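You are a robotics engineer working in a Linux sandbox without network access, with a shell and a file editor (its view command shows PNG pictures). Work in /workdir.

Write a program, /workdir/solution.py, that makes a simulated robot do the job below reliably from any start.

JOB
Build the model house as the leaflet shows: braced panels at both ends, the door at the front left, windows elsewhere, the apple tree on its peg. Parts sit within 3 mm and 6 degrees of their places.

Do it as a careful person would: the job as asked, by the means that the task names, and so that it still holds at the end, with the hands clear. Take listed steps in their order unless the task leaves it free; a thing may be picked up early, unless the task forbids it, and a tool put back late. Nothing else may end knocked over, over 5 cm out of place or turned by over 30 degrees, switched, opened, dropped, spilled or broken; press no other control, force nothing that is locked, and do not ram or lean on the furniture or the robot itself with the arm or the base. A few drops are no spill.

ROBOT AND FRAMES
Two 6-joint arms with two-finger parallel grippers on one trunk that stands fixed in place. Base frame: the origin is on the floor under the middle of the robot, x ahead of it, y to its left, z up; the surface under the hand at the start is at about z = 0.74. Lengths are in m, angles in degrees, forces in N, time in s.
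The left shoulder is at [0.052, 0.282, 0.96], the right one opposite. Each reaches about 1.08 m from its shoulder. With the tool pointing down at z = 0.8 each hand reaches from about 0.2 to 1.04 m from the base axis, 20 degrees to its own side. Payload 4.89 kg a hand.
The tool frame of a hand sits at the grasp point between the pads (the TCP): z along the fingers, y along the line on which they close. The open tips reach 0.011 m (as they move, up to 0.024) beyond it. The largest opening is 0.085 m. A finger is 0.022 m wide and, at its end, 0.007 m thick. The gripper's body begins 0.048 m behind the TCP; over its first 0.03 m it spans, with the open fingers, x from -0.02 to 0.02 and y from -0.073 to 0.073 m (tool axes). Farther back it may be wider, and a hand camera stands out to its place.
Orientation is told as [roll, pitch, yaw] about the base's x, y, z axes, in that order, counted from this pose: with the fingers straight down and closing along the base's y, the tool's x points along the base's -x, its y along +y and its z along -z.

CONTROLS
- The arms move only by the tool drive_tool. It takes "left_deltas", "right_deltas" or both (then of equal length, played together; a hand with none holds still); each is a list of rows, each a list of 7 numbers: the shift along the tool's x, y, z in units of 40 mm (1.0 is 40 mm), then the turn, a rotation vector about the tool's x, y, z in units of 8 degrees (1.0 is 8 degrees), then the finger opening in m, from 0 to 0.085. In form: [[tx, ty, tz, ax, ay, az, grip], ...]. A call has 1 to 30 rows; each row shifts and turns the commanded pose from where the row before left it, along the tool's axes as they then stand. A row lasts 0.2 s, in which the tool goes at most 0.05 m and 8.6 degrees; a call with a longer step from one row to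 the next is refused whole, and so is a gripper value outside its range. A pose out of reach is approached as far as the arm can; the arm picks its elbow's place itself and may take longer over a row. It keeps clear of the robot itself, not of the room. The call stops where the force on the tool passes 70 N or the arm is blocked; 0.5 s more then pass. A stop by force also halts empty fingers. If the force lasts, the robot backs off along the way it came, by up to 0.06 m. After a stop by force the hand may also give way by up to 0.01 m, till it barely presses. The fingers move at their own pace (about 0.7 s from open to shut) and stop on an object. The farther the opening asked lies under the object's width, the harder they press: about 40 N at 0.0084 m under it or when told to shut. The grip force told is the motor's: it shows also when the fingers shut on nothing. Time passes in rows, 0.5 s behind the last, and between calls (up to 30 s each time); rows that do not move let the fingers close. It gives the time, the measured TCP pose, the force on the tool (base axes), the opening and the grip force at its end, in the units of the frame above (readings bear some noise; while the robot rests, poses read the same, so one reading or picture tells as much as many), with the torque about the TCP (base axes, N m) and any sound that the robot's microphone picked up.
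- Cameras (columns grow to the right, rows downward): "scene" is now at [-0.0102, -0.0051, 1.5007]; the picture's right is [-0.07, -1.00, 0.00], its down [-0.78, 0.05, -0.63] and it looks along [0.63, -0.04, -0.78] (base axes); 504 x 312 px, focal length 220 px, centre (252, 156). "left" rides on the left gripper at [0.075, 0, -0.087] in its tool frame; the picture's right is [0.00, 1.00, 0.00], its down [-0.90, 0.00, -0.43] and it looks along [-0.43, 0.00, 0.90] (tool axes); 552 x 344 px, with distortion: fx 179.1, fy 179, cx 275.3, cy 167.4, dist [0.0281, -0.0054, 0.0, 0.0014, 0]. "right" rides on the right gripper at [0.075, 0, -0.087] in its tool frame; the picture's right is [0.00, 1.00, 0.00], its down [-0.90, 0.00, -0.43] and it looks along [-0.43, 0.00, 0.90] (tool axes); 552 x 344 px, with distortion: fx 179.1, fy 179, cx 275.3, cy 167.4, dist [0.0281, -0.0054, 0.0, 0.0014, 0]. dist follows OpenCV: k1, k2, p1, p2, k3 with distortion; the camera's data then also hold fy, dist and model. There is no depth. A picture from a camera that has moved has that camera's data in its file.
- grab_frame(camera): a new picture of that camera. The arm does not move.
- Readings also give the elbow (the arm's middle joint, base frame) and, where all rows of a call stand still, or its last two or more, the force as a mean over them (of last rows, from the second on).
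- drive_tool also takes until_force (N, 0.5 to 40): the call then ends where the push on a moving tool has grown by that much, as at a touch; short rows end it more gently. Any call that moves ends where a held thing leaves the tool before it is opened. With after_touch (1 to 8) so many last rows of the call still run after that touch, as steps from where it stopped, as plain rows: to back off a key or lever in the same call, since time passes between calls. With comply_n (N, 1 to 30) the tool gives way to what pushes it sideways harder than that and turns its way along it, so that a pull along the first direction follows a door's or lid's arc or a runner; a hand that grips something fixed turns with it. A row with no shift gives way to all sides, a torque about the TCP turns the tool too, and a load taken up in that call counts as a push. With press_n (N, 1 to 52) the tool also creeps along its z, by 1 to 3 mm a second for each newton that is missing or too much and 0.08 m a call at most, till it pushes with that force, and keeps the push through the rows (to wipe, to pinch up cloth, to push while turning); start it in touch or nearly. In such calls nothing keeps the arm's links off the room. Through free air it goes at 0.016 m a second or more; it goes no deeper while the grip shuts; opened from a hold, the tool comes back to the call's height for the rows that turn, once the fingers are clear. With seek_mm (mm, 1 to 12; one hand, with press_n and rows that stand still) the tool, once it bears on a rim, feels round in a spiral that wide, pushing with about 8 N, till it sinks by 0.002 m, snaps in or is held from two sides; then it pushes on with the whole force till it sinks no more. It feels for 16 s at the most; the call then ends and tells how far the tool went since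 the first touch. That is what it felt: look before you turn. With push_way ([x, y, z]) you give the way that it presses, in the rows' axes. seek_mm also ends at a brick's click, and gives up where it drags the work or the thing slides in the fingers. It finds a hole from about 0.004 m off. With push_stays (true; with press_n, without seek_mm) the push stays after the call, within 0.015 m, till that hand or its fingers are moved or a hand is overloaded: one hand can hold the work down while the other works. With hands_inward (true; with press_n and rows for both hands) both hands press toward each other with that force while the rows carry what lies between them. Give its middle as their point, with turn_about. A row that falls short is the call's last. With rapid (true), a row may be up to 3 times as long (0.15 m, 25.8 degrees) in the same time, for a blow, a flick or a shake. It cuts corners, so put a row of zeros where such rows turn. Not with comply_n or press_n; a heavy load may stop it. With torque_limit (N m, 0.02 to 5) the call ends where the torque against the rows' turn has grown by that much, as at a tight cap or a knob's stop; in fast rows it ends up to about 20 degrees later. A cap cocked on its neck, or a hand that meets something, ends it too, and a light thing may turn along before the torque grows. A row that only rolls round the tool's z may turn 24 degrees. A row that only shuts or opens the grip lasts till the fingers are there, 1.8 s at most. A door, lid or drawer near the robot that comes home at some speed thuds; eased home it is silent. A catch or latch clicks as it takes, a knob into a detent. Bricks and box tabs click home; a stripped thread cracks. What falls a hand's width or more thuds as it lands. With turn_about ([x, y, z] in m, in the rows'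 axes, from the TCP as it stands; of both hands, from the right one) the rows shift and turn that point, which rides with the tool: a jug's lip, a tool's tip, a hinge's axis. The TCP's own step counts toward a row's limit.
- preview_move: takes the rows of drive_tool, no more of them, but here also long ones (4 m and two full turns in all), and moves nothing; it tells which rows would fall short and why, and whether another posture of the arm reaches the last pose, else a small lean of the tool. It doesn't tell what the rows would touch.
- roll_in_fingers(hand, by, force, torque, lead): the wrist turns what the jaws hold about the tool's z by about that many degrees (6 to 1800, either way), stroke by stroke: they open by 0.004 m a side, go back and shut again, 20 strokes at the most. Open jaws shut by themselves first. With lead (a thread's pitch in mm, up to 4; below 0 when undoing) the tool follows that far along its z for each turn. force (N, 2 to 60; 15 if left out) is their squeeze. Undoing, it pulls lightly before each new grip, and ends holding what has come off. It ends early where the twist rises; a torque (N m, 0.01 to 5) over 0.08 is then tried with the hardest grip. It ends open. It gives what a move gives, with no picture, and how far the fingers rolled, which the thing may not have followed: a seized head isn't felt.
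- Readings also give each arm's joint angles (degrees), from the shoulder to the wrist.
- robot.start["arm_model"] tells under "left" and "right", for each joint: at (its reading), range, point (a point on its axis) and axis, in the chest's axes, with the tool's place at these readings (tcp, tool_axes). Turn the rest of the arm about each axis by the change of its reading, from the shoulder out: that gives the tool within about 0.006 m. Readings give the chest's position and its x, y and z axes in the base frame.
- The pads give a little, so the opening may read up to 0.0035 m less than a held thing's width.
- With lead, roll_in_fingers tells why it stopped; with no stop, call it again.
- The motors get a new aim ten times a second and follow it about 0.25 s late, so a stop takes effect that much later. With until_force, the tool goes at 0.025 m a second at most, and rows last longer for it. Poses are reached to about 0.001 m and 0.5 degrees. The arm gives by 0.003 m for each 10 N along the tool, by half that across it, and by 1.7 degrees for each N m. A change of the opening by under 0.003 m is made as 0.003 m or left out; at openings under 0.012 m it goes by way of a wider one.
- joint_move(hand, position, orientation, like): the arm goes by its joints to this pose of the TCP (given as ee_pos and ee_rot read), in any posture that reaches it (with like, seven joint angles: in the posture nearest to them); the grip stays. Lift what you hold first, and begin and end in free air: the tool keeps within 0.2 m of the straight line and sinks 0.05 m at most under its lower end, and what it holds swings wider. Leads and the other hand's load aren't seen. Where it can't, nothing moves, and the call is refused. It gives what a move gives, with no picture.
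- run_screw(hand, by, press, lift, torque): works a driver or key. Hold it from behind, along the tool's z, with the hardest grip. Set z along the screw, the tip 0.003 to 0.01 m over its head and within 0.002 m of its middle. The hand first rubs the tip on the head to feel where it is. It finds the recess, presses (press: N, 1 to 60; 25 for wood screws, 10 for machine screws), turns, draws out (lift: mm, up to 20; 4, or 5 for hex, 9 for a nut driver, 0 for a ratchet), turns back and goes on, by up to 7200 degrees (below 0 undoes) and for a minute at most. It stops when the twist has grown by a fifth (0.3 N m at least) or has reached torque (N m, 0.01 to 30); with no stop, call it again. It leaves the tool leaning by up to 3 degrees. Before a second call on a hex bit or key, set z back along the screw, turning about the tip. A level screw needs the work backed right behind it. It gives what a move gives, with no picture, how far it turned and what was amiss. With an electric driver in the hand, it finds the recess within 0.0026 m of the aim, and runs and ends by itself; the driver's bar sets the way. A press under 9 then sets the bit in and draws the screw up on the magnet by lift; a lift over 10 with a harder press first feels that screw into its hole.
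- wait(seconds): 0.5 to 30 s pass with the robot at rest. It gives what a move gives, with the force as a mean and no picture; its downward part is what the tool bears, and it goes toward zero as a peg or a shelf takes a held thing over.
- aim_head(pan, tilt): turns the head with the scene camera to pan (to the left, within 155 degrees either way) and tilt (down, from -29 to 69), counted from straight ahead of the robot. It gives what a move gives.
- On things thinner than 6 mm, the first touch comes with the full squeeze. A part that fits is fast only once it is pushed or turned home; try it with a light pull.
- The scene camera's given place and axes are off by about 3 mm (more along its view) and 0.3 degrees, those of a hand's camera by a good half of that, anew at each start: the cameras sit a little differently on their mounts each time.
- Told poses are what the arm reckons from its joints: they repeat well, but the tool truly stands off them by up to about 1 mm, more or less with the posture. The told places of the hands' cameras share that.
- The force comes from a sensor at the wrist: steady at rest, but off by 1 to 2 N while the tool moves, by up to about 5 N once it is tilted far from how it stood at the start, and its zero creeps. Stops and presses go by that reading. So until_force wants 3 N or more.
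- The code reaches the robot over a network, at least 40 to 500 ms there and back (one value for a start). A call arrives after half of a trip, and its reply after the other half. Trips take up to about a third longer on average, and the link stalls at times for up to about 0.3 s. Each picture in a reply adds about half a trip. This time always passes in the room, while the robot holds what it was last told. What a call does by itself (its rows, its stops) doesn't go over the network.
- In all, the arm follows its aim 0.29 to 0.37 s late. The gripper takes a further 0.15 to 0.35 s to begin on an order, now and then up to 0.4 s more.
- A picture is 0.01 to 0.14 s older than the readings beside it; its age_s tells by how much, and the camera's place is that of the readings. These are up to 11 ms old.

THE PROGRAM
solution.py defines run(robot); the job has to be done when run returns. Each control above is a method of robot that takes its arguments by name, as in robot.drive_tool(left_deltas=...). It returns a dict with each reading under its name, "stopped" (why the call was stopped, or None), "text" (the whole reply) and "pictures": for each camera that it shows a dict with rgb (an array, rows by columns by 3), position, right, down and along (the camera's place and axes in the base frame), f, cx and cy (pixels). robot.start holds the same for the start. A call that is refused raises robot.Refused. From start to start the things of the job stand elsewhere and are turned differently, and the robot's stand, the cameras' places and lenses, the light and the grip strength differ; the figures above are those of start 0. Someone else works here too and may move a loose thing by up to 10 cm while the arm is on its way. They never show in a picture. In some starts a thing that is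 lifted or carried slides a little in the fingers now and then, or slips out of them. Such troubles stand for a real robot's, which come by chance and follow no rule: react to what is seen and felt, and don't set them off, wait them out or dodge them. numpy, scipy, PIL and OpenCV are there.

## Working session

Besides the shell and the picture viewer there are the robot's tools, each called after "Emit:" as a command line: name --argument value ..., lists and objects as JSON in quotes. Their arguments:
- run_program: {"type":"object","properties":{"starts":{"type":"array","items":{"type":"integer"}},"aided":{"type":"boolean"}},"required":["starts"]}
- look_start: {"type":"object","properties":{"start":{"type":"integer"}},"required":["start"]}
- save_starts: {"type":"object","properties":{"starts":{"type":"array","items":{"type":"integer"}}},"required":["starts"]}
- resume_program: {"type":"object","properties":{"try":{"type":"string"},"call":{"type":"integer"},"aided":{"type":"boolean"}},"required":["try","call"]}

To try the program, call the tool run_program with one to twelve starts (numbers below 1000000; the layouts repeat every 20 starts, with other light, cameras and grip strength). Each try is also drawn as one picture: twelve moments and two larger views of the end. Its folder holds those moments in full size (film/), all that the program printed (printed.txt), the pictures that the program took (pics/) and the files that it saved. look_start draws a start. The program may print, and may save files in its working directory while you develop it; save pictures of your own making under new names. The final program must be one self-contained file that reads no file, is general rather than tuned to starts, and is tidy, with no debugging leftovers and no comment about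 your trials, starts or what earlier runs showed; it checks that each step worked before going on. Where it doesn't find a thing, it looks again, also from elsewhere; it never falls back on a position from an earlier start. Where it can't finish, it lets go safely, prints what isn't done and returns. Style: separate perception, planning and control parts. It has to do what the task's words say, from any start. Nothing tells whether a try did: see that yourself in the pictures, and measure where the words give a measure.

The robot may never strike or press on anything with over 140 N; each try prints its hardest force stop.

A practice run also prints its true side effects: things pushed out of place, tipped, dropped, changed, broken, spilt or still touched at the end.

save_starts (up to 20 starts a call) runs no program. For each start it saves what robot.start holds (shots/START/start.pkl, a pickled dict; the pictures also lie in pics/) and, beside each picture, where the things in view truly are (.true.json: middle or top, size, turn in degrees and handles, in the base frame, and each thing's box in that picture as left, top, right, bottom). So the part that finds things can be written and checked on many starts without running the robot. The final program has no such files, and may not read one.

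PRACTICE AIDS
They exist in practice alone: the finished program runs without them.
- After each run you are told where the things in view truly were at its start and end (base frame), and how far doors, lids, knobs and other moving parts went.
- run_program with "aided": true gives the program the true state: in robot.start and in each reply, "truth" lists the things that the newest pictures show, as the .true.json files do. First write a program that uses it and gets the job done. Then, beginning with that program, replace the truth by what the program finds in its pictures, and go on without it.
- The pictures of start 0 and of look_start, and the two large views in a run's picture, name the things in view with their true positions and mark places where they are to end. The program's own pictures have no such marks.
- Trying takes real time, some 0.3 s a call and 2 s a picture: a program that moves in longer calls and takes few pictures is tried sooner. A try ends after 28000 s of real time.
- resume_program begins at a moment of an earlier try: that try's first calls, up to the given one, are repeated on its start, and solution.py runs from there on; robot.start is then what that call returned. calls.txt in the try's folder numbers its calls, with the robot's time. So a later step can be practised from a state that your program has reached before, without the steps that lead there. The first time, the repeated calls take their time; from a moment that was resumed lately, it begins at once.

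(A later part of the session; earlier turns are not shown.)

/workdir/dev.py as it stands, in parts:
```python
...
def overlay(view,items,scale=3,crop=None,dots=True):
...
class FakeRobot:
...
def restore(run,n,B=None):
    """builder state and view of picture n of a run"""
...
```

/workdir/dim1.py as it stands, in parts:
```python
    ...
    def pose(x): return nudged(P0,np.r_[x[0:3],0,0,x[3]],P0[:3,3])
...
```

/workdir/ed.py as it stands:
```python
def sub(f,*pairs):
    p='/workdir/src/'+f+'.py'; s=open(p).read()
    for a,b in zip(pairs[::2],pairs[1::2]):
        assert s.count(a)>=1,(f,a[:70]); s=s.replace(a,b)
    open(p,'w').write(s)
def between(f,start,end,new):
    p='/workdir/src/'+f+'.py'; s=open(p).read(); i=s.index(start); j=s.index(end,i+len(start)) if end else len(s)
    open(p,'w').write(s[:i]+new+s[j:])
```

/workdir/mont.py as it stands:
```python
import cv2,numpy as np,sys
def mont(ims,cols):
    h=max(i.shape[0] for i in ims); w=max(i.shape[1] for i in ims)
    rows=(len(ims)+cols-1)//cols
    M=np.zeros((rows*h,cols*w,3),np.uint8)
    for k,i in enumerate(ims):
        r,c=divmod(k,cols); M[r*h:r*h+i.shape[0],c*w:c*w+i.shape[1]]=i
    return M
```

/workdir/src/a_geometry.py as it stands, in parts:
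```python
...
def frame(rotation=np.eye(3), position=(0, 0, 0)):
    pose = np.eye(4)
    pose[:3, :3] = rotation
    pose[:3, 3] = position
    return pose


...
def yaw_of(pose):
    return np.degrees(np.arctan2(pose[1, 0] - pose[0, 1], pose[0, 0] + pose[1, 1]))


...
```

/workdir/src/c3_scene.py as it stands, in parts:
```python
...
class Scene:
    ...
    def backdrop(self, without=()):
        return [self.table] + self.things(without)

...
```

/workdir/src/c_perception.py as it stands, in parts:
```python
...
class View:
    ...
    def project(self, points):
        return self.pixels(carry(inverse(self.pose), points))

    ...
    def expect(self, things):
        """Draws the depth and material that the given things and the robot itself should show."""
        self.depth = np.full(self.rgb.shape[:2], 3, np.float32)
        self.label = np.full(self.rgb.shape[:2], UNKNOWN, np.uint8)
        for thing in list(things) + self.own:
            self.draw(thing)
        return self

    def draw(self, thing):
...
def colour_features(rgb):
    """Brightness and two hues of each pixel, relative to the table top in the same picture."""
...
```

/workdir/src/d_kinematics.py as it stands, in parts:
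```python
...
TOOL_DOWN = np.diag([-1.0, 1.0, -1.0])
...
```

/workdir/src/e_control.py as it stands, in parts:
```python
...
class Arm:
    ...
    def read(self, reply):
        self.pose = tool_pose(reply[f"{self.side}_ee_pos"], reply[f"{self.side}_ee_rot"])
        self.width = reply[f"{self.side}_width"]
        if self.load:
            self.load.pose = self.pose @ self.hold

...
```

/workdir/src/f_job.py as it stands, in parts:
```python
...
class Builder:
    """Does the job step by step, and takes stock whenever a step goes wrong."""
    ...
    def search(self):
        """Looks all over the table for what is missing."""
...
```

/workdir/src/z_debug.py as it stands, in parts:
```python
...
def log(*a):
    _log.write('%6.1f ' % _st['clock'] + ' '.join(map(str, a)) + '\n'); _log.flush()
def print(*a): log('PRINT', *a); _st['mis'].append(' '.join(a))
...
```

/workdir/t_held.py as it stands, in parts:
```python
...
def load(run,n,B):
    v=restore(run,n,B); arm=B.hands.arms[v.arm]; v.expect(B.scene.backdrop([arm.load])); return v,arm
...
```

```bash
cd /workdir; f(){ awk -v a=$2 -v b=$3 '$1>=a && $1<=b' runs/015_start$1/log.txt | grep -E "DO|lower|PRINT|SLID|CALL|held" | cut -c1-165; echo ----; }; f 18 430 541 | head -40; f 19 190 298 | head -24; for d in runs/01[2-5]*; do echo -n "$d: "; awk '/DO install/{if(n)printf "%s ",n; n=0} /lower/{n++} END{print n}' $d/log.txt | cut -c1-100; done
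```

```text
 431.2   lower d[0.0 0.3 0.3|0.2 0.0 0.0] F [0.9, -0.1, 1.6] [0.02, 0.02, 0.02]
 434.0 DO install 4 post right g[ 0.  0. 60.] w22 lean 0>0  p57 real 382
 461.4   held p61 [-0.24 -0.36 -0.43] [-0.06  0.26 -0.04] w0.0220 [0.63 0.65] e0.89 TRUE [-1.  -0.4 -0.1] y-0 t0
 465.6   lower d[-0.5 -0.3 11.3|-0.3 0.1 -0.1] F [0.3, 0.3, -0.3] [-0.03, 0.04, 0.01]
 466.6   held p62 [-0.  0. -0.] [-0. -0.  0.] w0.0220 [0.63 0.65] e0.86 TRUE [-0.9  0.  -0.5] y-0 t0
 470.5   lower d[-0.2 0.1 11.1|-0.3 -0.0 -0.1] F [0.1, -0.8, 1.2] [0.03, 0.03, 0.01]
 471.4   held p63 [-0.3   0.3   0.61] [-0.01  0.6   0.02] w0.0220 [0.64 0.65] e0.90 TRUE [-1.   0.   0.6] y-0 t0
 475.4   lower d[-0.2 0.8 10.3|0.1 -0.0 -0.1] F [0.9, -0.3, 1.4] [0.01, 0.04, 0.01]
 476.3   held p64 [0. 0. 0.] [-0.  0.  0.] w0.0220 [0.64 0.65] e0.83 TRUE [-1.2 -0.5 -0.3] y-0 t1
 480.3   lower d[0.4 -0.5 10.2|0.0 -0.0 -0.1] F [0.5, -0.4, -0.4] [0.06, 0.04, -0.01]
 481.3   held p65 [-0.  0. -0.] [-0. -0.  0.] w0.0220 [0.64 0.65] e0.89 TRUE [-1.3  0.1  0.6] y-0 t1
 485.2   lower d[0.2 -0.1 10.4|0.0 -0.0 0.4] F [0.2, -0.2, 0.8] [-0.02, 0.06, 0.01]
 486.2   held p66 [-0.   -0.01 -0.  ] [ 0. -0. -0.] w0.0220 [0.64 0.65] e0.85 TRUE [-1.9  0.1  0.7] y0 t1
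 490.3   lower d[-0.2 1.1 10.5|0.0 -0.0 -0.2] F [1.1, -0.1, 1.7] [0.08, 0.16, 0.02]
 491.3   held p67 [ 0.  0. -0.] [0. 0. 0.] w0.0220 [0.64 0.65] e0.84 TRUE [-2.1  0.3  0.2] y-0 t0
 495.2   lower d[0.5 -0.3 11.3|-0.4 0.1 -0.1] F [0.5, -0.1, 0.9] [0.0, 0.06, 0.01]
 496.2   held p68 [ 0.26 -0.2  -1.  ] [-0.01  0.07 -0.02] w0.0220 [0.64 0.66] e0.83 TRUE [-1.7 -0.6 -0. ] y-0 t0
 500.3   lower d[-0.0 0.3 12.5|0.1 -0.4 -0.1] F [0.8, 0.4, 0.9] [-0.03, 0.05, 0.01]
 501.3   held p69 [ 0. -0.  0.] [-0.  0. -0.] w0.0220 [0.63 0.66] e0.85 TRUE [-1.1 -0.4 -0.3] y-0 t1
 505.1   lower d[-0.3 0.1 12.2|0.2 0.1 -0.1] F [0.3, -0.7, 1.1] [0.06, 0.04, 0.01]
 506.1   held p70 [0. 0. 0.] [0. 0. 0.] w0.0220 [0.64 0.66] e0.86 TRUE [-1.7  0.2 -0. ] y-0 t0
 509.9   lower d[0.2 0.5 12.0|0.2 0.1 -0.1] F [-0.5, 0.1, 0.3] [0.02, 0.03, 0.01]
 510.9   held p71 [0.   0.01 0.  ] [-0.  0.  0.] w0.0220 [0.62 0.66] e0.79 TRUE [-1.4 -0.2 -0.9] y-0 t0
 515.0   lower d[-0.3 0.9 11.2|-0.0 -0.3 -0.1] F [2.2, 0.1, -0.2] [0.01, -0.1, -0.02]
 516.2   held p72 [0.34 0.05 0.63] [-0.02  0.31 -0.01] w0.0220 [0.64 0.66] e0.88 TRUE [-1.7  0.2 -0.1] y-0 t0
 520.3   lower d[0.2 -0.2 11.1|-0.0 -0.3 0.3] F [-0.1, -0.8, 0.5] [0.08, -0.04, 0.01]
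 521.3   held p73 [ 0. -0.  0.] [ 0. -0. -0.] w0.0220 [0.64 0.66] e0.88 TRUE [-1.1 -0.5  0.2] y-1 t1
 525.2   lower d[-0.5 -0.4 11.8|0.1 0.2 -0.2] F [0.6, -0.1, 0.7] [0.01, 0.04, 0.02]
 526.2   held p74 [-0.  0. -0.] [ 0. -0.  0.] w0.0220 [0.64 0.66] e0.79 TRUE [-1.2 -0.4  0.3] y-0 t0
 530.1   lower d[0.0 -0.3 11.6|0.1 0.2 -0.2] F [0.3, 0.2, 1.1] [-0.03, -0.02, 0.02]
 531.1   held p75 [-0. -0. -0.] [ 0. -0. -0.] w0.0220 [0.64 0.66] e0.79 TRUE [-1.  -0.2  0.7] y-0 t0
 534.9   lower d[0.3 0.3 11.3|0.1 -0.3 0.3] F [0.5, -0.5, 1.2] [0.0, 0.07, 0.0]
 535.9   held p76 [ 0.08  0.2  -0.53] [ 0.12  0.08 -0.  ] w0.0220 [0.64 0.66] e0.90 TRUE [-1.4 -0.1  0.4] y-1 t1
 539.8   lower d[0.2 0.3 12.2|-0.0 0.1 -0.2] F [0.4, -0.3, 0.7] [0.08, 0.02, 0.01]
 540.7 PRINT Looking again: the post does not go into its place.
----
 217.8   held p30 [ 0.04 -0.26  0.43] [0.25 0.05 0.  ] w0.0220 [0.63 0.65] e0.79 TRUE [ 0.   0.7 -0.8] y1 t0
 221.9   lower d[-0.7 -0.2 11.2|0.3 0.2 0.3] F [-1.6, 0.5, 0.6] [-0.1, -0.18, 0.01]
 223.0   held p31 [-0.  0. -0.] [-0. -0.  0.] w0.0220 [0.63 0.65] e0.88 TRUE [ 0.2  0.4 -0.2] y0 t0
 226.8   lower d[0.2 0.3 10.9|0.2 0.1 0.1] F [-0.6, -0.1, -0.7] [-0.02, -0.24, -0.01]
 227.8   held p32 [-0.61  0.69  1.05] [-0.04  0.37  0.05] w0.0220 [0.64 0.66] e0.88 TRUE [-1.   0.5 -0. ] y0 t0
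 231.6   lower d[-0.1 0.3 11.7|-0.1 0.2 0.0] F [-1.5, 0.9, 0.8] [-0.1, -0.24, 0.01]
 232.7   held p33 [ 0.21 -0.31  0.11] [-0.04  0.56 -0.03] w0.0220 [0.65 0.66] e0.91 TRUE [-1.3  0.8  0.3] y0 t0
 236.7   lower d[0.2 -0.4 9.6|-0.2 0.0 -0.4] F [-0.7, 0.4, -0.8] [-0.05, -0.11, 0.0]
 237.8   held p34 [-0.  0. -0.] [ 0. -0. -0.] w0.0220 [0.65 0.66] e0.90 TRUE [-0.5  0.6  0.8] y-0 t1
 241.7   lower d[-0.7 0.1 10.4|0.2 0.2 0.1] F [-0.6, 0.5, -0.2] [-0.06, -0.1, 0.01]
 242.8   held p35 [0. 0. 0.] [0. 0. 0.] w0.0220 [0.65 0.66] e0.88 TRUE [-1.6  1.1  0.8] y0 t1
 246.6   lower d[-0.7 -0.6 9.5|-0.3 0.2 0.1] F [0.6, 0.5, -1.8] [-0.05, -0.26, 0.01]
 247.6   held p36 [ 0.14 -0.24  0.11] [ 0.01 -0.2  -0.04] w0.0220 [0.65 0.66] e0.92 TRUE [-1.   1.   0.9] y0 t1
 251.7   lower d[-0.6 0.5 11.5|0.2 0.2 0.0] F [-1.3, 0.0, 0.1] [-0.01, -0.18, 0.02]
 252.7   held p37 [ 0.15 -0.01 -0.38] [-0.01  0.47 -0.02] w0.0220 [0.65 0.66] e0.95 TRUE [-0.6  1.4  1.1] y0 t1
 256.7   lower d[0.0 0.1 11.1|0.1 -0.2 0.1] F [-2.0, 0.1, 1.3] [0.02, -0.18, 0.0]
 257.7   held p38 [-0. -0.  0.] [ 0. -0. -0.] w0.0220 [0.65 0.66] e0.95 TRUE [-0.4  1.1  0.1] y0 t1
 261.7   lower d[0.3 -0.2 11.8|-0.3 -0.2 0.1] F [-0.8, 0.6, 1.1] [-0.06, -0.16, 0.02]
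 262.8   held p39 [0. 0. 0.] [0. 0. 0.] w0.0220 [0.65 0.67] e0.80 TRUE [-1.4  1.2  0.5] y0 t1
 266.6   lower d[-0.5 -0.1 10.5|-0.0 0.4 0.1] F [-1.1, 0.5, 1.1] [-0.02, -0.13, 0.02]
 267.7   held p40 [0. 0. 0.] [0. 0. 0.] w0.0220 [0.65 0.66] e0.82 TRUE [-0.7  0.8  0.3] y0 t1
 271.7   lower d[-0.8 0.5 11.1|0.1 -0.1 0.1] F [0.2, -0.1, 0.3] [0.08, -0.15, 0.03]
 272.7   held p41 [ 0.  0. -0.] [0. 0. 0.] w0.0220 [0.65 0.66] e0.90 TRUE [-0.3  0.6  0.3] y-0 t0
 276.6   lower d[0.2 -0.5 11.2|0.1 -0.1 0.0] F [-1.3, 0.2, 0.3] [-0.07, -0.19, 0.02]
runs/012_start0: 1 1 1 1 1 1 1 1 1 1 1 1 1 1 1 1 1 1 1 16 6
runs/012_start1: 1 1 2 1 1 1 1 1 1 1 1 1 1 1 1 1 1 2 2 2
runs/012_start4: 2 1 1 2 1 5 1 1 1 1 1 2 1 1 1 1 1 2 1 1
runs/012_start6: 2 1 2 2 1 2 1 1 1 1 1 1 1 1 1 1 1 1 1 1
runs/013_start10: 2 1 1 2 1 1 1 1 1 1 1 1 1 1 1 1 1 1 1
runs/013_start7: 1 1 1 16 1 1 1 1 1 1 1 1 1 1 1 1 1 2 1 1
runs/013_start8: 1 1 1 1 1 1 2 1 1 1 1 1 1 1 1 1 1 1 1 1 1 1 1 1 1 1 1 1 1 1 1 1 1 1 1 1 1 1 1 1 1 1 1 1 1 1 1 1 1 1 
runs/013_start9: 1 1 2 1 2 1 1 1 1 1 1 1 0
runs/014_start11: 1 3 1 2 2 2 1 1 1 2 1 1 1 2 1 1 1 1 1 1
runs/014_start12: 1 1 6 1 1 1 1 1 1 1 1 1 1 1 1 1 1 1 1 1
runs/014_start13: 1 1 4 1 2 1 1 1 1 1 1 1 1 1 1 1 1 3 1 1
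runs/014_start14: 3 1 1 16 1 1 1 4 1 1 1 1 1 1 1 1 1 1 1 1
runs/015_start15: 2 2 1 4 1 1 1 1 1 1 1 1 1 1 1 2 1 1 2 1
runs/015_start16: 1 1 1 1 1 1 1 1 1 1 1 1 1 1
runs/015_start17: 4 1 1 2 16 5 1 1 1 1 1 1 1 1 1 1 1 2 4 0
runs/015_start18: 1 1 1 1 16 2 1 1 1 1 1 1 1 1 1 1 1 1 1 1 1
runs/015_start19: 16 1 1 2 1 16 1 1 1 1 1 1 1 1 1 1 1 1 1 4 1
runs/015_start5: 1 1 6 1 1 1 1 1 1 1 1 1 1 1 1 1 1 1 1 1 1
```

```bash
cd /workdir; cat > t_post.py <<'E'
exec(open('/workdir/dev.py').read())
import re
for run in sorted(glob.glob('runs/01[2-5]*')):
    L=open(run+'/log.txt').read().split('\n'); blocks=[]; cur=None
    for l in L:
        if ' DO ' in l: cur=[l] if 'install' in l and ' post ' in l else None; blocks+= [cur] if cur else []
        elif cur is not None: cur.append(l)
    for b in blocks:
        rows=[]
        for i,l in enumerate(b):
            if ('held p' in l or 'SLID p' in l) and 'TRUE' in l and i+2<len(b) and 'follow base' in b[i+1] and 'lower' in ' '.join(b[i+2:i+4]):
                n=int(re.search(r'p(\d+)',l).group(1)); g=lambda s:np.array(re.search(r'TRUE \[([^\]]*)\]',s).group(1).split(),float)
                st=pickle.load(open(f'{run}/p{n:03d}.pkl','rb')); a=st['state']['arms'][0 if st['side']=='right' else 1]; R=a[0][:3,:3]
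                try: rows.append(np.r_[(R.T@g(l))[:2],(R.T@g(b[i+1]))[:2]])
                except: pass
        if len(rows)>=3:
            r=np.array(rows); print(run[5:],b[0].split()[3],len(rows),'p%d'%n,'post',r[:,:2].mean(0),'base',r[:,2:].mean(0),'rel',(r[:,:2]-r[:,2:]).mean(0),'first',r[0,:2]-r[0,2:], 'tool',a[0][:2,3],round(yaw_of(a[0]@frame(TOOL_DOWN))))
E
python t_post.py
cat > t_16.py <<'E'
exec(open('/workdir/dev.py').read())
ims=[]
for run,ns in (('015_start18',(62,66,72)),('015_start19',(31,35,41))):
  B=Builder(FakeRobot(18))
  for n in ns:
    v=restore(run,n,B); s=B.scene; arm=B.hands.arms[v.arm]; P=arm.load
    v.expect(s.backdrop([P,s.base])); v2=copy.copy(v); v.draw(P)
    im=overlay(v,[(s.base.shape,s.base.pose)],scale=5)
    c=v.project(P.pose[:3,3]); x,y=(c-(60,70)).astype(int); ims.append(im[y*5:(y+120)*5,x*5:(x+120)*5])
cv2.imwrite('/workdir/v/o.png',mont(ims,3))
E
python t_16.py
```

```text
012_start4 5 5 p64 post [ 0.41 -0.42] base [ 0.06 -0.17] rel [ 0.35 -0.24] first [0.3  0.03] tool [ 0.56 -0.07] 6
013_start7 3 16 p93 post [-0.1  -0.39] base [-0.51  0.37] rel [ 0.41 -0.76] first [ 1.03 -1.4 ] tool [ 0.28 -0.06] 96
014_start11 1 3 p37 post [-0.08  1.07] base [-0.71  0.75] rel [0.63 0.32] first [0.63 0.59] tool [ 0.5  -0.03] 8
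014_start12 2 6 p48 post [ 0.63 -0.44] base [ 0.11 -0.64] rel [0.52 0.2 ] first [ 0.8  -0.13] tool [ 0.52 -0.09] -2
014_start13 2 4 p68 post [ 0.72 -0.31] base [ 0.57 -0.68] rel [0.15 0.37] first [0.01 0.4 ] tool [ 0.39 -0.12] -1
014_start14 0 3 p32 post [ 0.77 -0.56] base [ 0.6  -0.33] rel [ 0.17 -0.23] first [-0.2 -0.1] tool [0.65 0.09] 0
014_start14 3 16 p85 post [ 0.95 -0.64] base [ 0.88 -0.38] rel [ 0.07 -0.26] first [-0.1 -0.4] tool [0.63 0.16] 0
015_start15 3 4 p52 post [-0.05 -0.68] base [-0.38 -0.32] rel [ 0.33 -0.36] first [0.12 0.07] tool [ 0.49 -0.04] -13
015_start17 0 4 p36 post [-0.18 -0.14] base [-0.31  0.66] rel [ 0.13 -0.8 ] first [-0.11 -0.4 ] tool [0.61 0.08] -2
015_start17 4 16 p101 post [-1.45  0.52] base [-1.44  0.42] rel [-0.   0.1] first [1.03 0.46] tool [ 0.53 -0.  ] 88
015_start17 4 5 p114 post [-0.  0.] base [-0.31  0.35] rel [ 0.31 -0.35] first [ 0.4  -0.11] tool [0.53 0.01] -2
015_start18 4 16 p76 post [ 1.35 -0.15] base [ 1.21 -0.01] rel [ 0.15 -0.14] first [-0.1 -0.3] tool [0.53 0.07] 0
015_start19 0 16 p45 post [0.95 0.63] base [-0.11  0.88] rel [ 1.06 -0.25] first [ 0.31 -0.32] tool [ 0.59 -0.1 ] -18
015_start19 5 16 p115 post [1.22 0.36] base [0.37 0.27] rel [0.85 0.09] first [0.73 0.29] tool [0.47 0.02] -18
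015_start5 2 6 p51 post [1.04 0.07] base [ 0.19 -0.13] rel [0.84 0.19] first [0.12 0.4 ] tool [ 0.44 -0.02] -3
```

View /workdir/v/o.png

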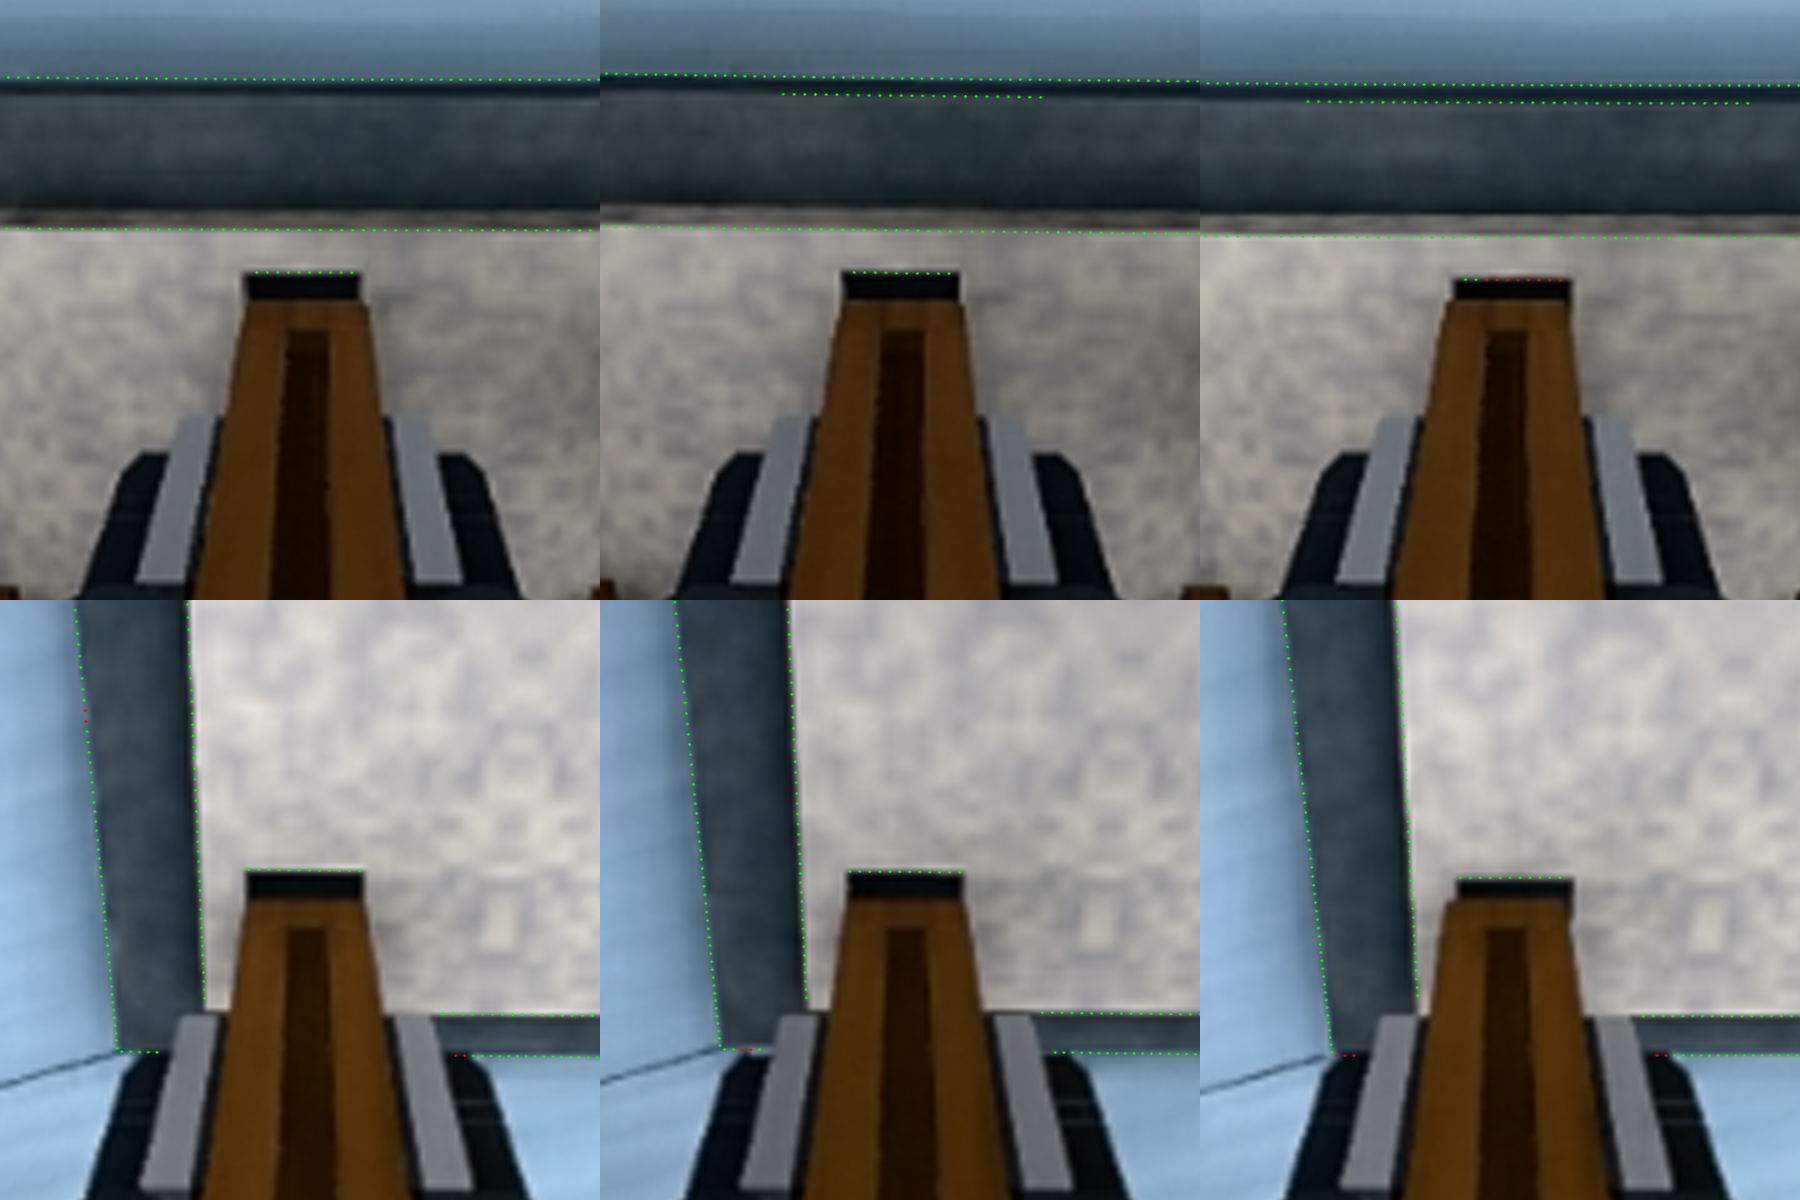

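```bash
cd /workdir; python - <<'E'
from ed import *
between('f_job','    TRIALS = (','\n    def __init__','''    TRIALS = ((0, 0), (-0.4, 0), (0, 0), (-0.8, 0), (0, 0.6), (0, -0.6), (0.7, 0), (-0.7, 0.5), (-0.7, -0.5),
              (0, 0), (-1.4, 0), (0.7, 0.6), (0.7, -0.6), (1.4, 0), (0, 1.3), (0, -1.3), (-2.3, 0), (2.3, 0))
''')
E
f(){ awk -v a=$2 -v b=$3 '$1>=a && $1<=b' runs/015_start$1/log.txt | grep -vE "follow (base) True" | cut -c1-170; echo ----; }; f 19 470 530; f 19 1335 1400;  f 19 1470 1560; f 5 520 800
```

```text
 488.3   follow post True p74 d[-0.8 0.2 0.0|0.0 0.0 -0.6] [0.91 1.08] e0.92 TRUE [-0.2  1.3  0.5] y-0 t0
 488.3 PRINT Looking again: the window panel has been moved.
 512.8   follow rack True p78 d[-0.1 -0.9 0.0|0.0 0.0 0.1] [3.42 3.67] e0.91 
 512.8   follow window panel True p78 d[-0.2 0.3 0.0|0.0 0.0 -0.0] [1.32 2.58] e0.89 TRUE [0.4 0.6 0.3] y0 t0
 512.8 DO install 4 post right g[ 0.  0. 60.] w22 lean 0>0  p78 real 480
----
1338.7   follow gable True p189 d[0.9 -0.9 0.0|0.0 0.0 0.3] [0.47 1.24] e0.89 TRUE [ 1.  -0.2  0.7] y-1 t0
1349.9   held p190 [-0.31  0.18 -0.72] [0.02 0.11 0.2 ] w0.0140 [-0.1   0.33] e0.96 TRUE [ 0.3  0.3 -0.1] y1 t0
1353.7   lower d[-0.5 -0.2 0.1|0.1 0.0 0.3] F [-2.3, 0.9, 0.4] [-0.11, -0.31, 0.02]
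1356.4   follow gable False p191 d[0.0 0.0 0.0|0.0 0.0 0.0] [-0.14  0.38] e0.49 TRUE [ 1.   1.7 -0.3] y0 t0
1356.4 PRINT Looking again: the gable is not where it should be.
1379.2   follow rack True p195 d[0.1 1.5 0.0|0.0 0.0 0.2] [1.97 2.29] e0.88 
1379.2   follow gable True p195 d[-0.8 0.4 0.0|0.0 0.0 0.7] [1.27 2.77] e0.83 TRUE [ 0.2  1.6 -0.3] y-0 t0
1379.2 DO install 14 gable right g[ 0.  0. 44.] w14 lean 0>0  p195 real 1199
1385.8   follow loft floor True p196 d[-0.5 0.1 0.0|0.0 0.0 0.2] [1.19 1.31] e0.86 TRUE [0.1 0.8 0.6] y0 t0
1396.4   follow gable True p198 d[0.3 -1.8 0.0|0.0 0.0 0.2] [1.08 1.24] e0.91 TRUE [ 0.8 -0.2  0.7] y-1 t0
----
1476.2   follow loft floor True p207 d[-0.1 -0.3 0.0|0.0 0.0 0.1] [1.17 1.31] e0.89 TRUE [0.3 0.7 0.6] y0 t0
1486.6   follow gable True p209 d[-0.2 0.4 0.0|0.0 -0.0 -0.2] [0.28 1.24] e0.91 TRUE [0.3 0.7 0.7] y0 t0
1497.5   SLID p210 [-0.36 -0.04  3.48] [ 0.07 -0.01 -0.06] w0.0140 [-0.04  0.33] e0.94 TRUE [-0.5  0.2 -1.1] y0 t0
1501.0   lower d[-0.1 0.1 0.5|0.1 0.0 -0.1] F [-2.3, 1.0, 1.3] [-0.12, -0.31, 0.03]
1503.7   follow gable False p211 d[0.0 0.0 0.0|0.0 0.0 0.0] [-0.16  0.38] e0.89 TRUE [ 0.1  1.1 -0.3] y0 t0
1503.7 PRINT Looking again: the gable is not where it should be.
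1524.9   follow rack True p215 d[2.2 1.9 0.0|0.0 0.0 0.2] [1.17 1.44] e0.93 
1524.9   follow gable True p215 d[-0.3 -0.5 0.0|0.0 0.0 0.1] [1.06 2.99] e0.87 TRUE [ 0.7  1.4 -0.3] y-0 t0
1524.9 DO install 15 roof left g[ 0.  0. 92.] w18 lean 0>0  p215 real 1309
1539.9   follow gable True p216 d[0.2 -0.3 0.0|0.0 0.0 -0.1] [0.94 1.11] e0.92 TRUE [ 0.6  1.2 -0.3] y0 t0
1539.9   follow gable True p216 d[-0.1 0.0 0.0|0.0 0.0 0.3] [0.42 0.42] e0.96 TRUE [ 1.1  0.9 -0.3] y0 t0
1549.8   follow roof True p218 d[2.8 -0.5 0.0|0.0 0.0 0.1] [1.69 1.77] e0.89 
----
 522.3 locate braced panel True p81 (610.0 -15.6 778.7 y-100.0 t120.0) [3.61 5.19] e0.76 TRUE [ 0.   0.4 -1.4] y4 t61 7s
 522.3   follow rack True p81 d[0.1 1.5 0.0|0.0 0.0 0.2] [1.21 1.31] e0.90 
 522.3 DO shift (750.0 120.0 740.0 y30.0 t0.0) braced panel left g[  0. -14.  24.] w61 lean 2>60 right g[ 0.  0. 55.] w12 lean 60>0 p81 real 494
 549.8   follow braced panel True p83 d[0.3 1.1 -0.0|1.4 -0.2 0.0] [1.54 1.97] e0.85 TRUE [ 0.2  0.5 -1.1] y4 t61
 549.8 DO shift (750.0 120.0 740.0 y30.0 t0.0) braced panel left g[  0. -11.  42.] w61 lean 2>60 right g[ 0.  0. 55.] w12 lean 60>0 p83 real 510
 559.1   follow braced panel True p85 d[-0.7 -0.0 -0.0|0.4 0.2 0.0] [2.52 2.87] e0.79 TRUE [ 0.1 -0.1 -1.4] y4 t61
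 574.8   held p86 [-0.36 -0.13  0.2 ] [ 0.11 -0.02 -0.08] w0.0607 [1.12 1.26] e0.88 TRUE [ 0.3  0.2 -0.8] y-0 t119
 586.6    CALL 260 []   ['right hand out of reach, approached as far as the arm can: row 2 (row 2: joint 6 at its end (1 is at the shoulder); short by 0.006 m and 0.0 deg
 587.5    CALL 261 ['until_force']   ['right hand out of reach, approached as far as the arm can: row 1 (row 1: joint 6 at its end (1 is at the shoulder); short by 0.004 
 588.6 PRINT Looking again: the right hand did not get where it was sent.
 622.4   follow rack True p90 d[0.0 0.2 0.0|0.0 0.0 -0.1] [0.86 0.97] e0.85 
 622.4 DO shift (500.0 -180.0 740.0 y180.0 t0.0) braced panel right g[ 0. -1. 35.] w61 lean 31>30  p90 real 566
 634.4   follow braced panel False p92 d[0.0 0.0 0.0|0.0 0.0 0.0] [0.16 1.14] e0.19 TRUE [ -3.1  -3.7 -17.1] y1 t90
 634.4 PRINT Looking again: the braced panel is not where it should be.
 657.7   follow rack True p96 d[-0.2 0.2 0.0|0.0 0.0 -0.2] [1.22 1.35] e0.76 
 657.7   follow braced panel True p96 d[1.8 6.6 -1.6|2.0 -0.4 0.1] [1.49 5.13] e0.49 TRUE [ -1.1  -3.2 -11.6] y0 t90
 657.7 DO install 6 braced panel right g[ 0.  0. 61.] w12 lean 59>0  p96 real 590
 663.5   follow post True p97 d[-0.1 -0.0 0.0|0.0 0.0 0.8] [0.51 0.58] e0.89 TRUE [-0.2  0.6  0.5] y-0 t0
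 663.5   follow post True p97 d[-0.0 0.1 0.0|0.0 0.0 0.3] [0.3  0.38] e0.94 TRUE [0.  0.5 0.5] y1 t0
 669.9   follow braced panel False p98 d[0.0 0.0 0.0|0.0 0.0 0.0] [0.02 0.27] e0.26 TRUE [ -1.1  -3.2 -11.6] y0 t90
 669.9 PRINT Looking again: the braced panel is not where it should be.
 692.6   follow rack True p102 d[-0.0 0.0 0.0|0.0 0.0 0.0] [1.21 1.34] e0.78 
 692.6   follow braced panel True p102 d[-0.3 0.7 -0.9|-3.3 0.3 0.9] [1.66 5.25] e0.48 TRUE [-1.  -2.6 -9. ] y-0 t90
 692.6 DO shift (500.0 -180.0 740.0 y180.0 t0.0) braced panel left g[ 0. -1. 51.] w61 lean 32>30  p102 real 615
 714.5   follow braced panel True p104 d[1.9 -1.2 -0.2|-5.5 -3.9 -3.1] [0.75 2.39] e0.53 TRUE [-1. -2. -7.] y0 t90
 714.5 DO shift (500.0 -180.0 740.0 y180.0 t0.0) braced panel left g[ 0. -4. 56.] w61 lean 38>30  p104 real 629
 724.9   follow braced panel True p106 d[-1.0 -0.1 -0.6|-2.2 2.0 1.3] [0.76 2.34] e0.51 TRUE [-0.9 -2.2 -5.7] y0 t90
 724.9 DO shift (500.0 -180.0 740.0 y180.0 t0.0) braced panel left g[ 0. -6. 59.] w61 lean 40>30  p106 real 637
 734.9   follow braced panel True p108 d[0.7 -0.5 -1.7|-1.9 -2.4 0.1] [0.75 2.31] e0.47 TRUE [-2.  -3.3 -4.6] y-1 t90
 744.7   SLID p109 [ 0.26  1.01 -3.44] [-0.32  2.02  0.23] w0.0611 [0.99 1.36] e0.48 TRUE [-0.4 -5.9 -1.5] y2 t161
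 750.2   follow braced panel False p110 d[0.0 0.0 0.0|0.0 0.0 0.0] [-0.29  1.3 ] e0.17 TRUE [  0.1 -35.2 -26.6] y1 t90
 750.2 PRINT Looking again: the braced panel is not where it should be.
 779.5   follow rack True p114 d[0.4 -0.1 0.0|0.0 0.0 -0.2] [1.27 1.42] e0.80 
 779.5   follow braced panel False p114 d[0.0 0.0 0.0|0.0 0.0 0.0] [-1.07  2.41] e0.20 TRUE [  0.1 -35.2 -26.6] y1 t90
 779.5 locate braced panel True p114 (501.1 -248.4 744.6 y-179.9 t86.2) [2.68 5.73] e0.71 TRUE [-0.4  0.8 -0.8] y1 t90 5s
----
```

```bash
cd /workdir; cat > t_16.py <<'E'
exec(open('/workdir/dev.py').read())
print(FakeRobot(0).start['arm_model']['right']['range'], FakeRobot(0).start['arm_model']['left']['range'])
ims=[]; B=Builder(FakeRobot(19))
for n in (189,191,209,74,195,215):
    v=restore('015_start19',n,B); s=B.scene; v.expect(s.backdrop())
    F=colour_features(v.rgb); m=cv2.erode(np.uint8(v.label==PLASTER),np.ones((3,3)))>0
    print(n,m.sum(),np.percentile(F[m],[10,50,90],axis=0).T.round(2).tolist(), np.median(v.rgb[m],0), np.median(v.rgb[v.label==TABLE],0), np.bincount(v.likeness.argmax(-1)[m],minlength=14))
    ims.append(np.uint8(v.rgb[:,:,::-1]))
cv2.imwrite('/workdir/v/o.png',mont(ims,3))
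E
python t_16.py; grep "CALL 260" runs/015_start5/log.txt | cut -c100-; ls shots | wc -l
```

```text
[[-170.0, 170.0], [-95.0, 112.0], [0.0, 0.0], [2.0, 164.0], [-66.0, 273.0], [-170.0, 170.0], [-175.0, 175.0]] [[-170.0, 170.0], [-95.0, 112.0], [0.0, 0.0], [2.0, 164.0], [-66.0, 273.0], [-170.0, 170.0], [-175.0, 175.0]]
189 2246 [[-0.32, 0.17, 0.19], [0.18, 0.18, 0.23], [-0.29, -0.18, -0.14]] [255. 255. 244.] [176. 213. 247.] [  0  25 646  19   0   0 751  18   0   0   0   0 787   0]
191 1037 [[0.14, 0.24, 0.24], [0.19, 0.19, 0.22], [-0.28, -0.15, -0.15]] [255. 255. 254.] [166. 203. 237.] [  0   0 154   0   0   0 152   0   0   0   0   0 731   0]
209 1280 [[-0.12, 0.17, 0.17], [0.19, 0.19, 0.24], [-0.29, -0.15, -0.14]] [255. 255. 254.] [179. 217. 253.] [  0   1 366   0   0   0  56   0   0   0   0   0 857   0]
74 3743 [[-0.49, 0.22, 0.24], [0.19, 0.19, 0.31], [-0.46, -0.2, -0.14]] [255. 255. 243.] [170. 209. 242.] [   0   82 1012  364   86    0  803    0    0    0    0    0 1396    0]
195 1069 [[-0.37, 0.05, 0.23], [0.19, 0.22, 0.25], [-0.33, -0.29, -0.16]] [233. 226. 195.] [168. 204. 236.] [  0  23 763   5   0   0 131   0   0   0   0   0 147   0]
215 959 [[-0.39, 0.1, 0.14], [0.18, 0.19, 0.27], [-0.3, -0.23, -0.12]] [254. 254. 226.] [186. 226. 254.] [  0   3 478   6   0   0 468   0   0   0   0   0   4   0]
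joint 6 at its end (1 is at the shoulder); short by 0.006 m and 0.0 degrees)']
20
```

View /workdir/v/o.png

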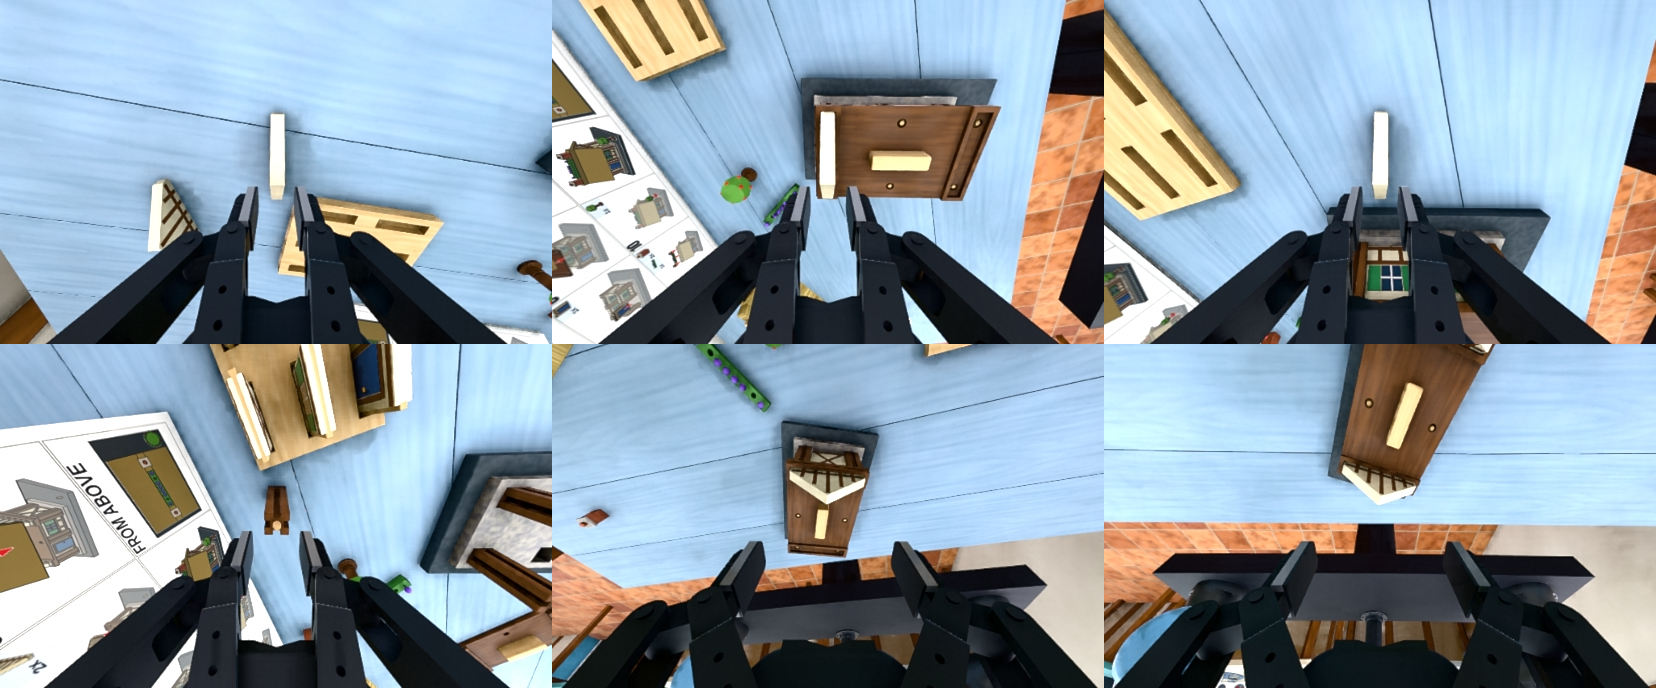

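Emit:
save_starts --starts '[20,21,22,23,24,25,26,27,28,29,30,31,32,33,34,35,36,37,38,39]'

```text
shots/20: start.pkl, pics/000_scene.true.json, pics/000_right.true.json, pics/000_left.true.json
shots/21: start.pkl, pics/000_scene.true.json, pics/000_right.true.json, pics/000_left.true.json
shots/22: start.pkl, pics/000_scene.true.json, pics/000_right.true.json, pics/000_left.true.json
shots/23: start.pkl, pics/000_scene.true.json, pics/000_right.true.json, pics/000_left.true.json
shots/24: start.pkl, pics/000_scene.true.json, pics/000_right.true.json, pics/000_left.true.json
shots/25: start.pkl, pics/000_scene.true.json, pics/000_right.true.json, pics/000_left.true.json
shots/26: start.pkl, pics/000_scene.true.json, pics/000_right.true.json, pics/000_left.true.json
shots/27: start.pkl, pics/000_scene.true.json, pics/000_right.true.json, pics/000_left.true.json
shots/28: start.pkl, pics/000_scene.true.json, pics/000_right.true.json, pics/000_left.true.json
shots/29: start.pkl, pics/000_scene.true.json, pics/000_right.true.json, pics/000_left.true.json
shots/30: start.pkl, pics/000_scene.true.json, pics/000_right.true.json, pics/000_left.true.json
shots/31: start.pkl, pics/000_scene.true.json, pics/000_right.true.json, pics/000_left.true.json
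shots/32: start.pkl, pics/000_scene.true.json, pics/000_right.true.json, pics/000_left.true.json
shots/33: start.pkl, pics/000_scene.true.json, pics/000_right.true.json, pics/000_left.true.json
shots/34: start.pkl, pics/000_scene.true.json, pics/000_right.true.json, pics/000_left.true.json
shots/35: start.pkl, pics/000_scene.true.json, pics/000_right.true.json, pics/000_left.true.json
shots/36: start.pkl, pics/000_scene.true.json, pics/000_right.true.json, pics/000_left.true.json
shots/37: start.pkl, pics/000_scene.true.json, pics/000_right.true.json, pics/000_left.true.json
shots/38: start.pkl, pics/000_scene.true.json, pics/000_right.true.json, pics/000_left.true.json
shots/39: start.pkl, pics/000_scene.true.json, pics/000_right.true.json, pics/000_left.true.json
```

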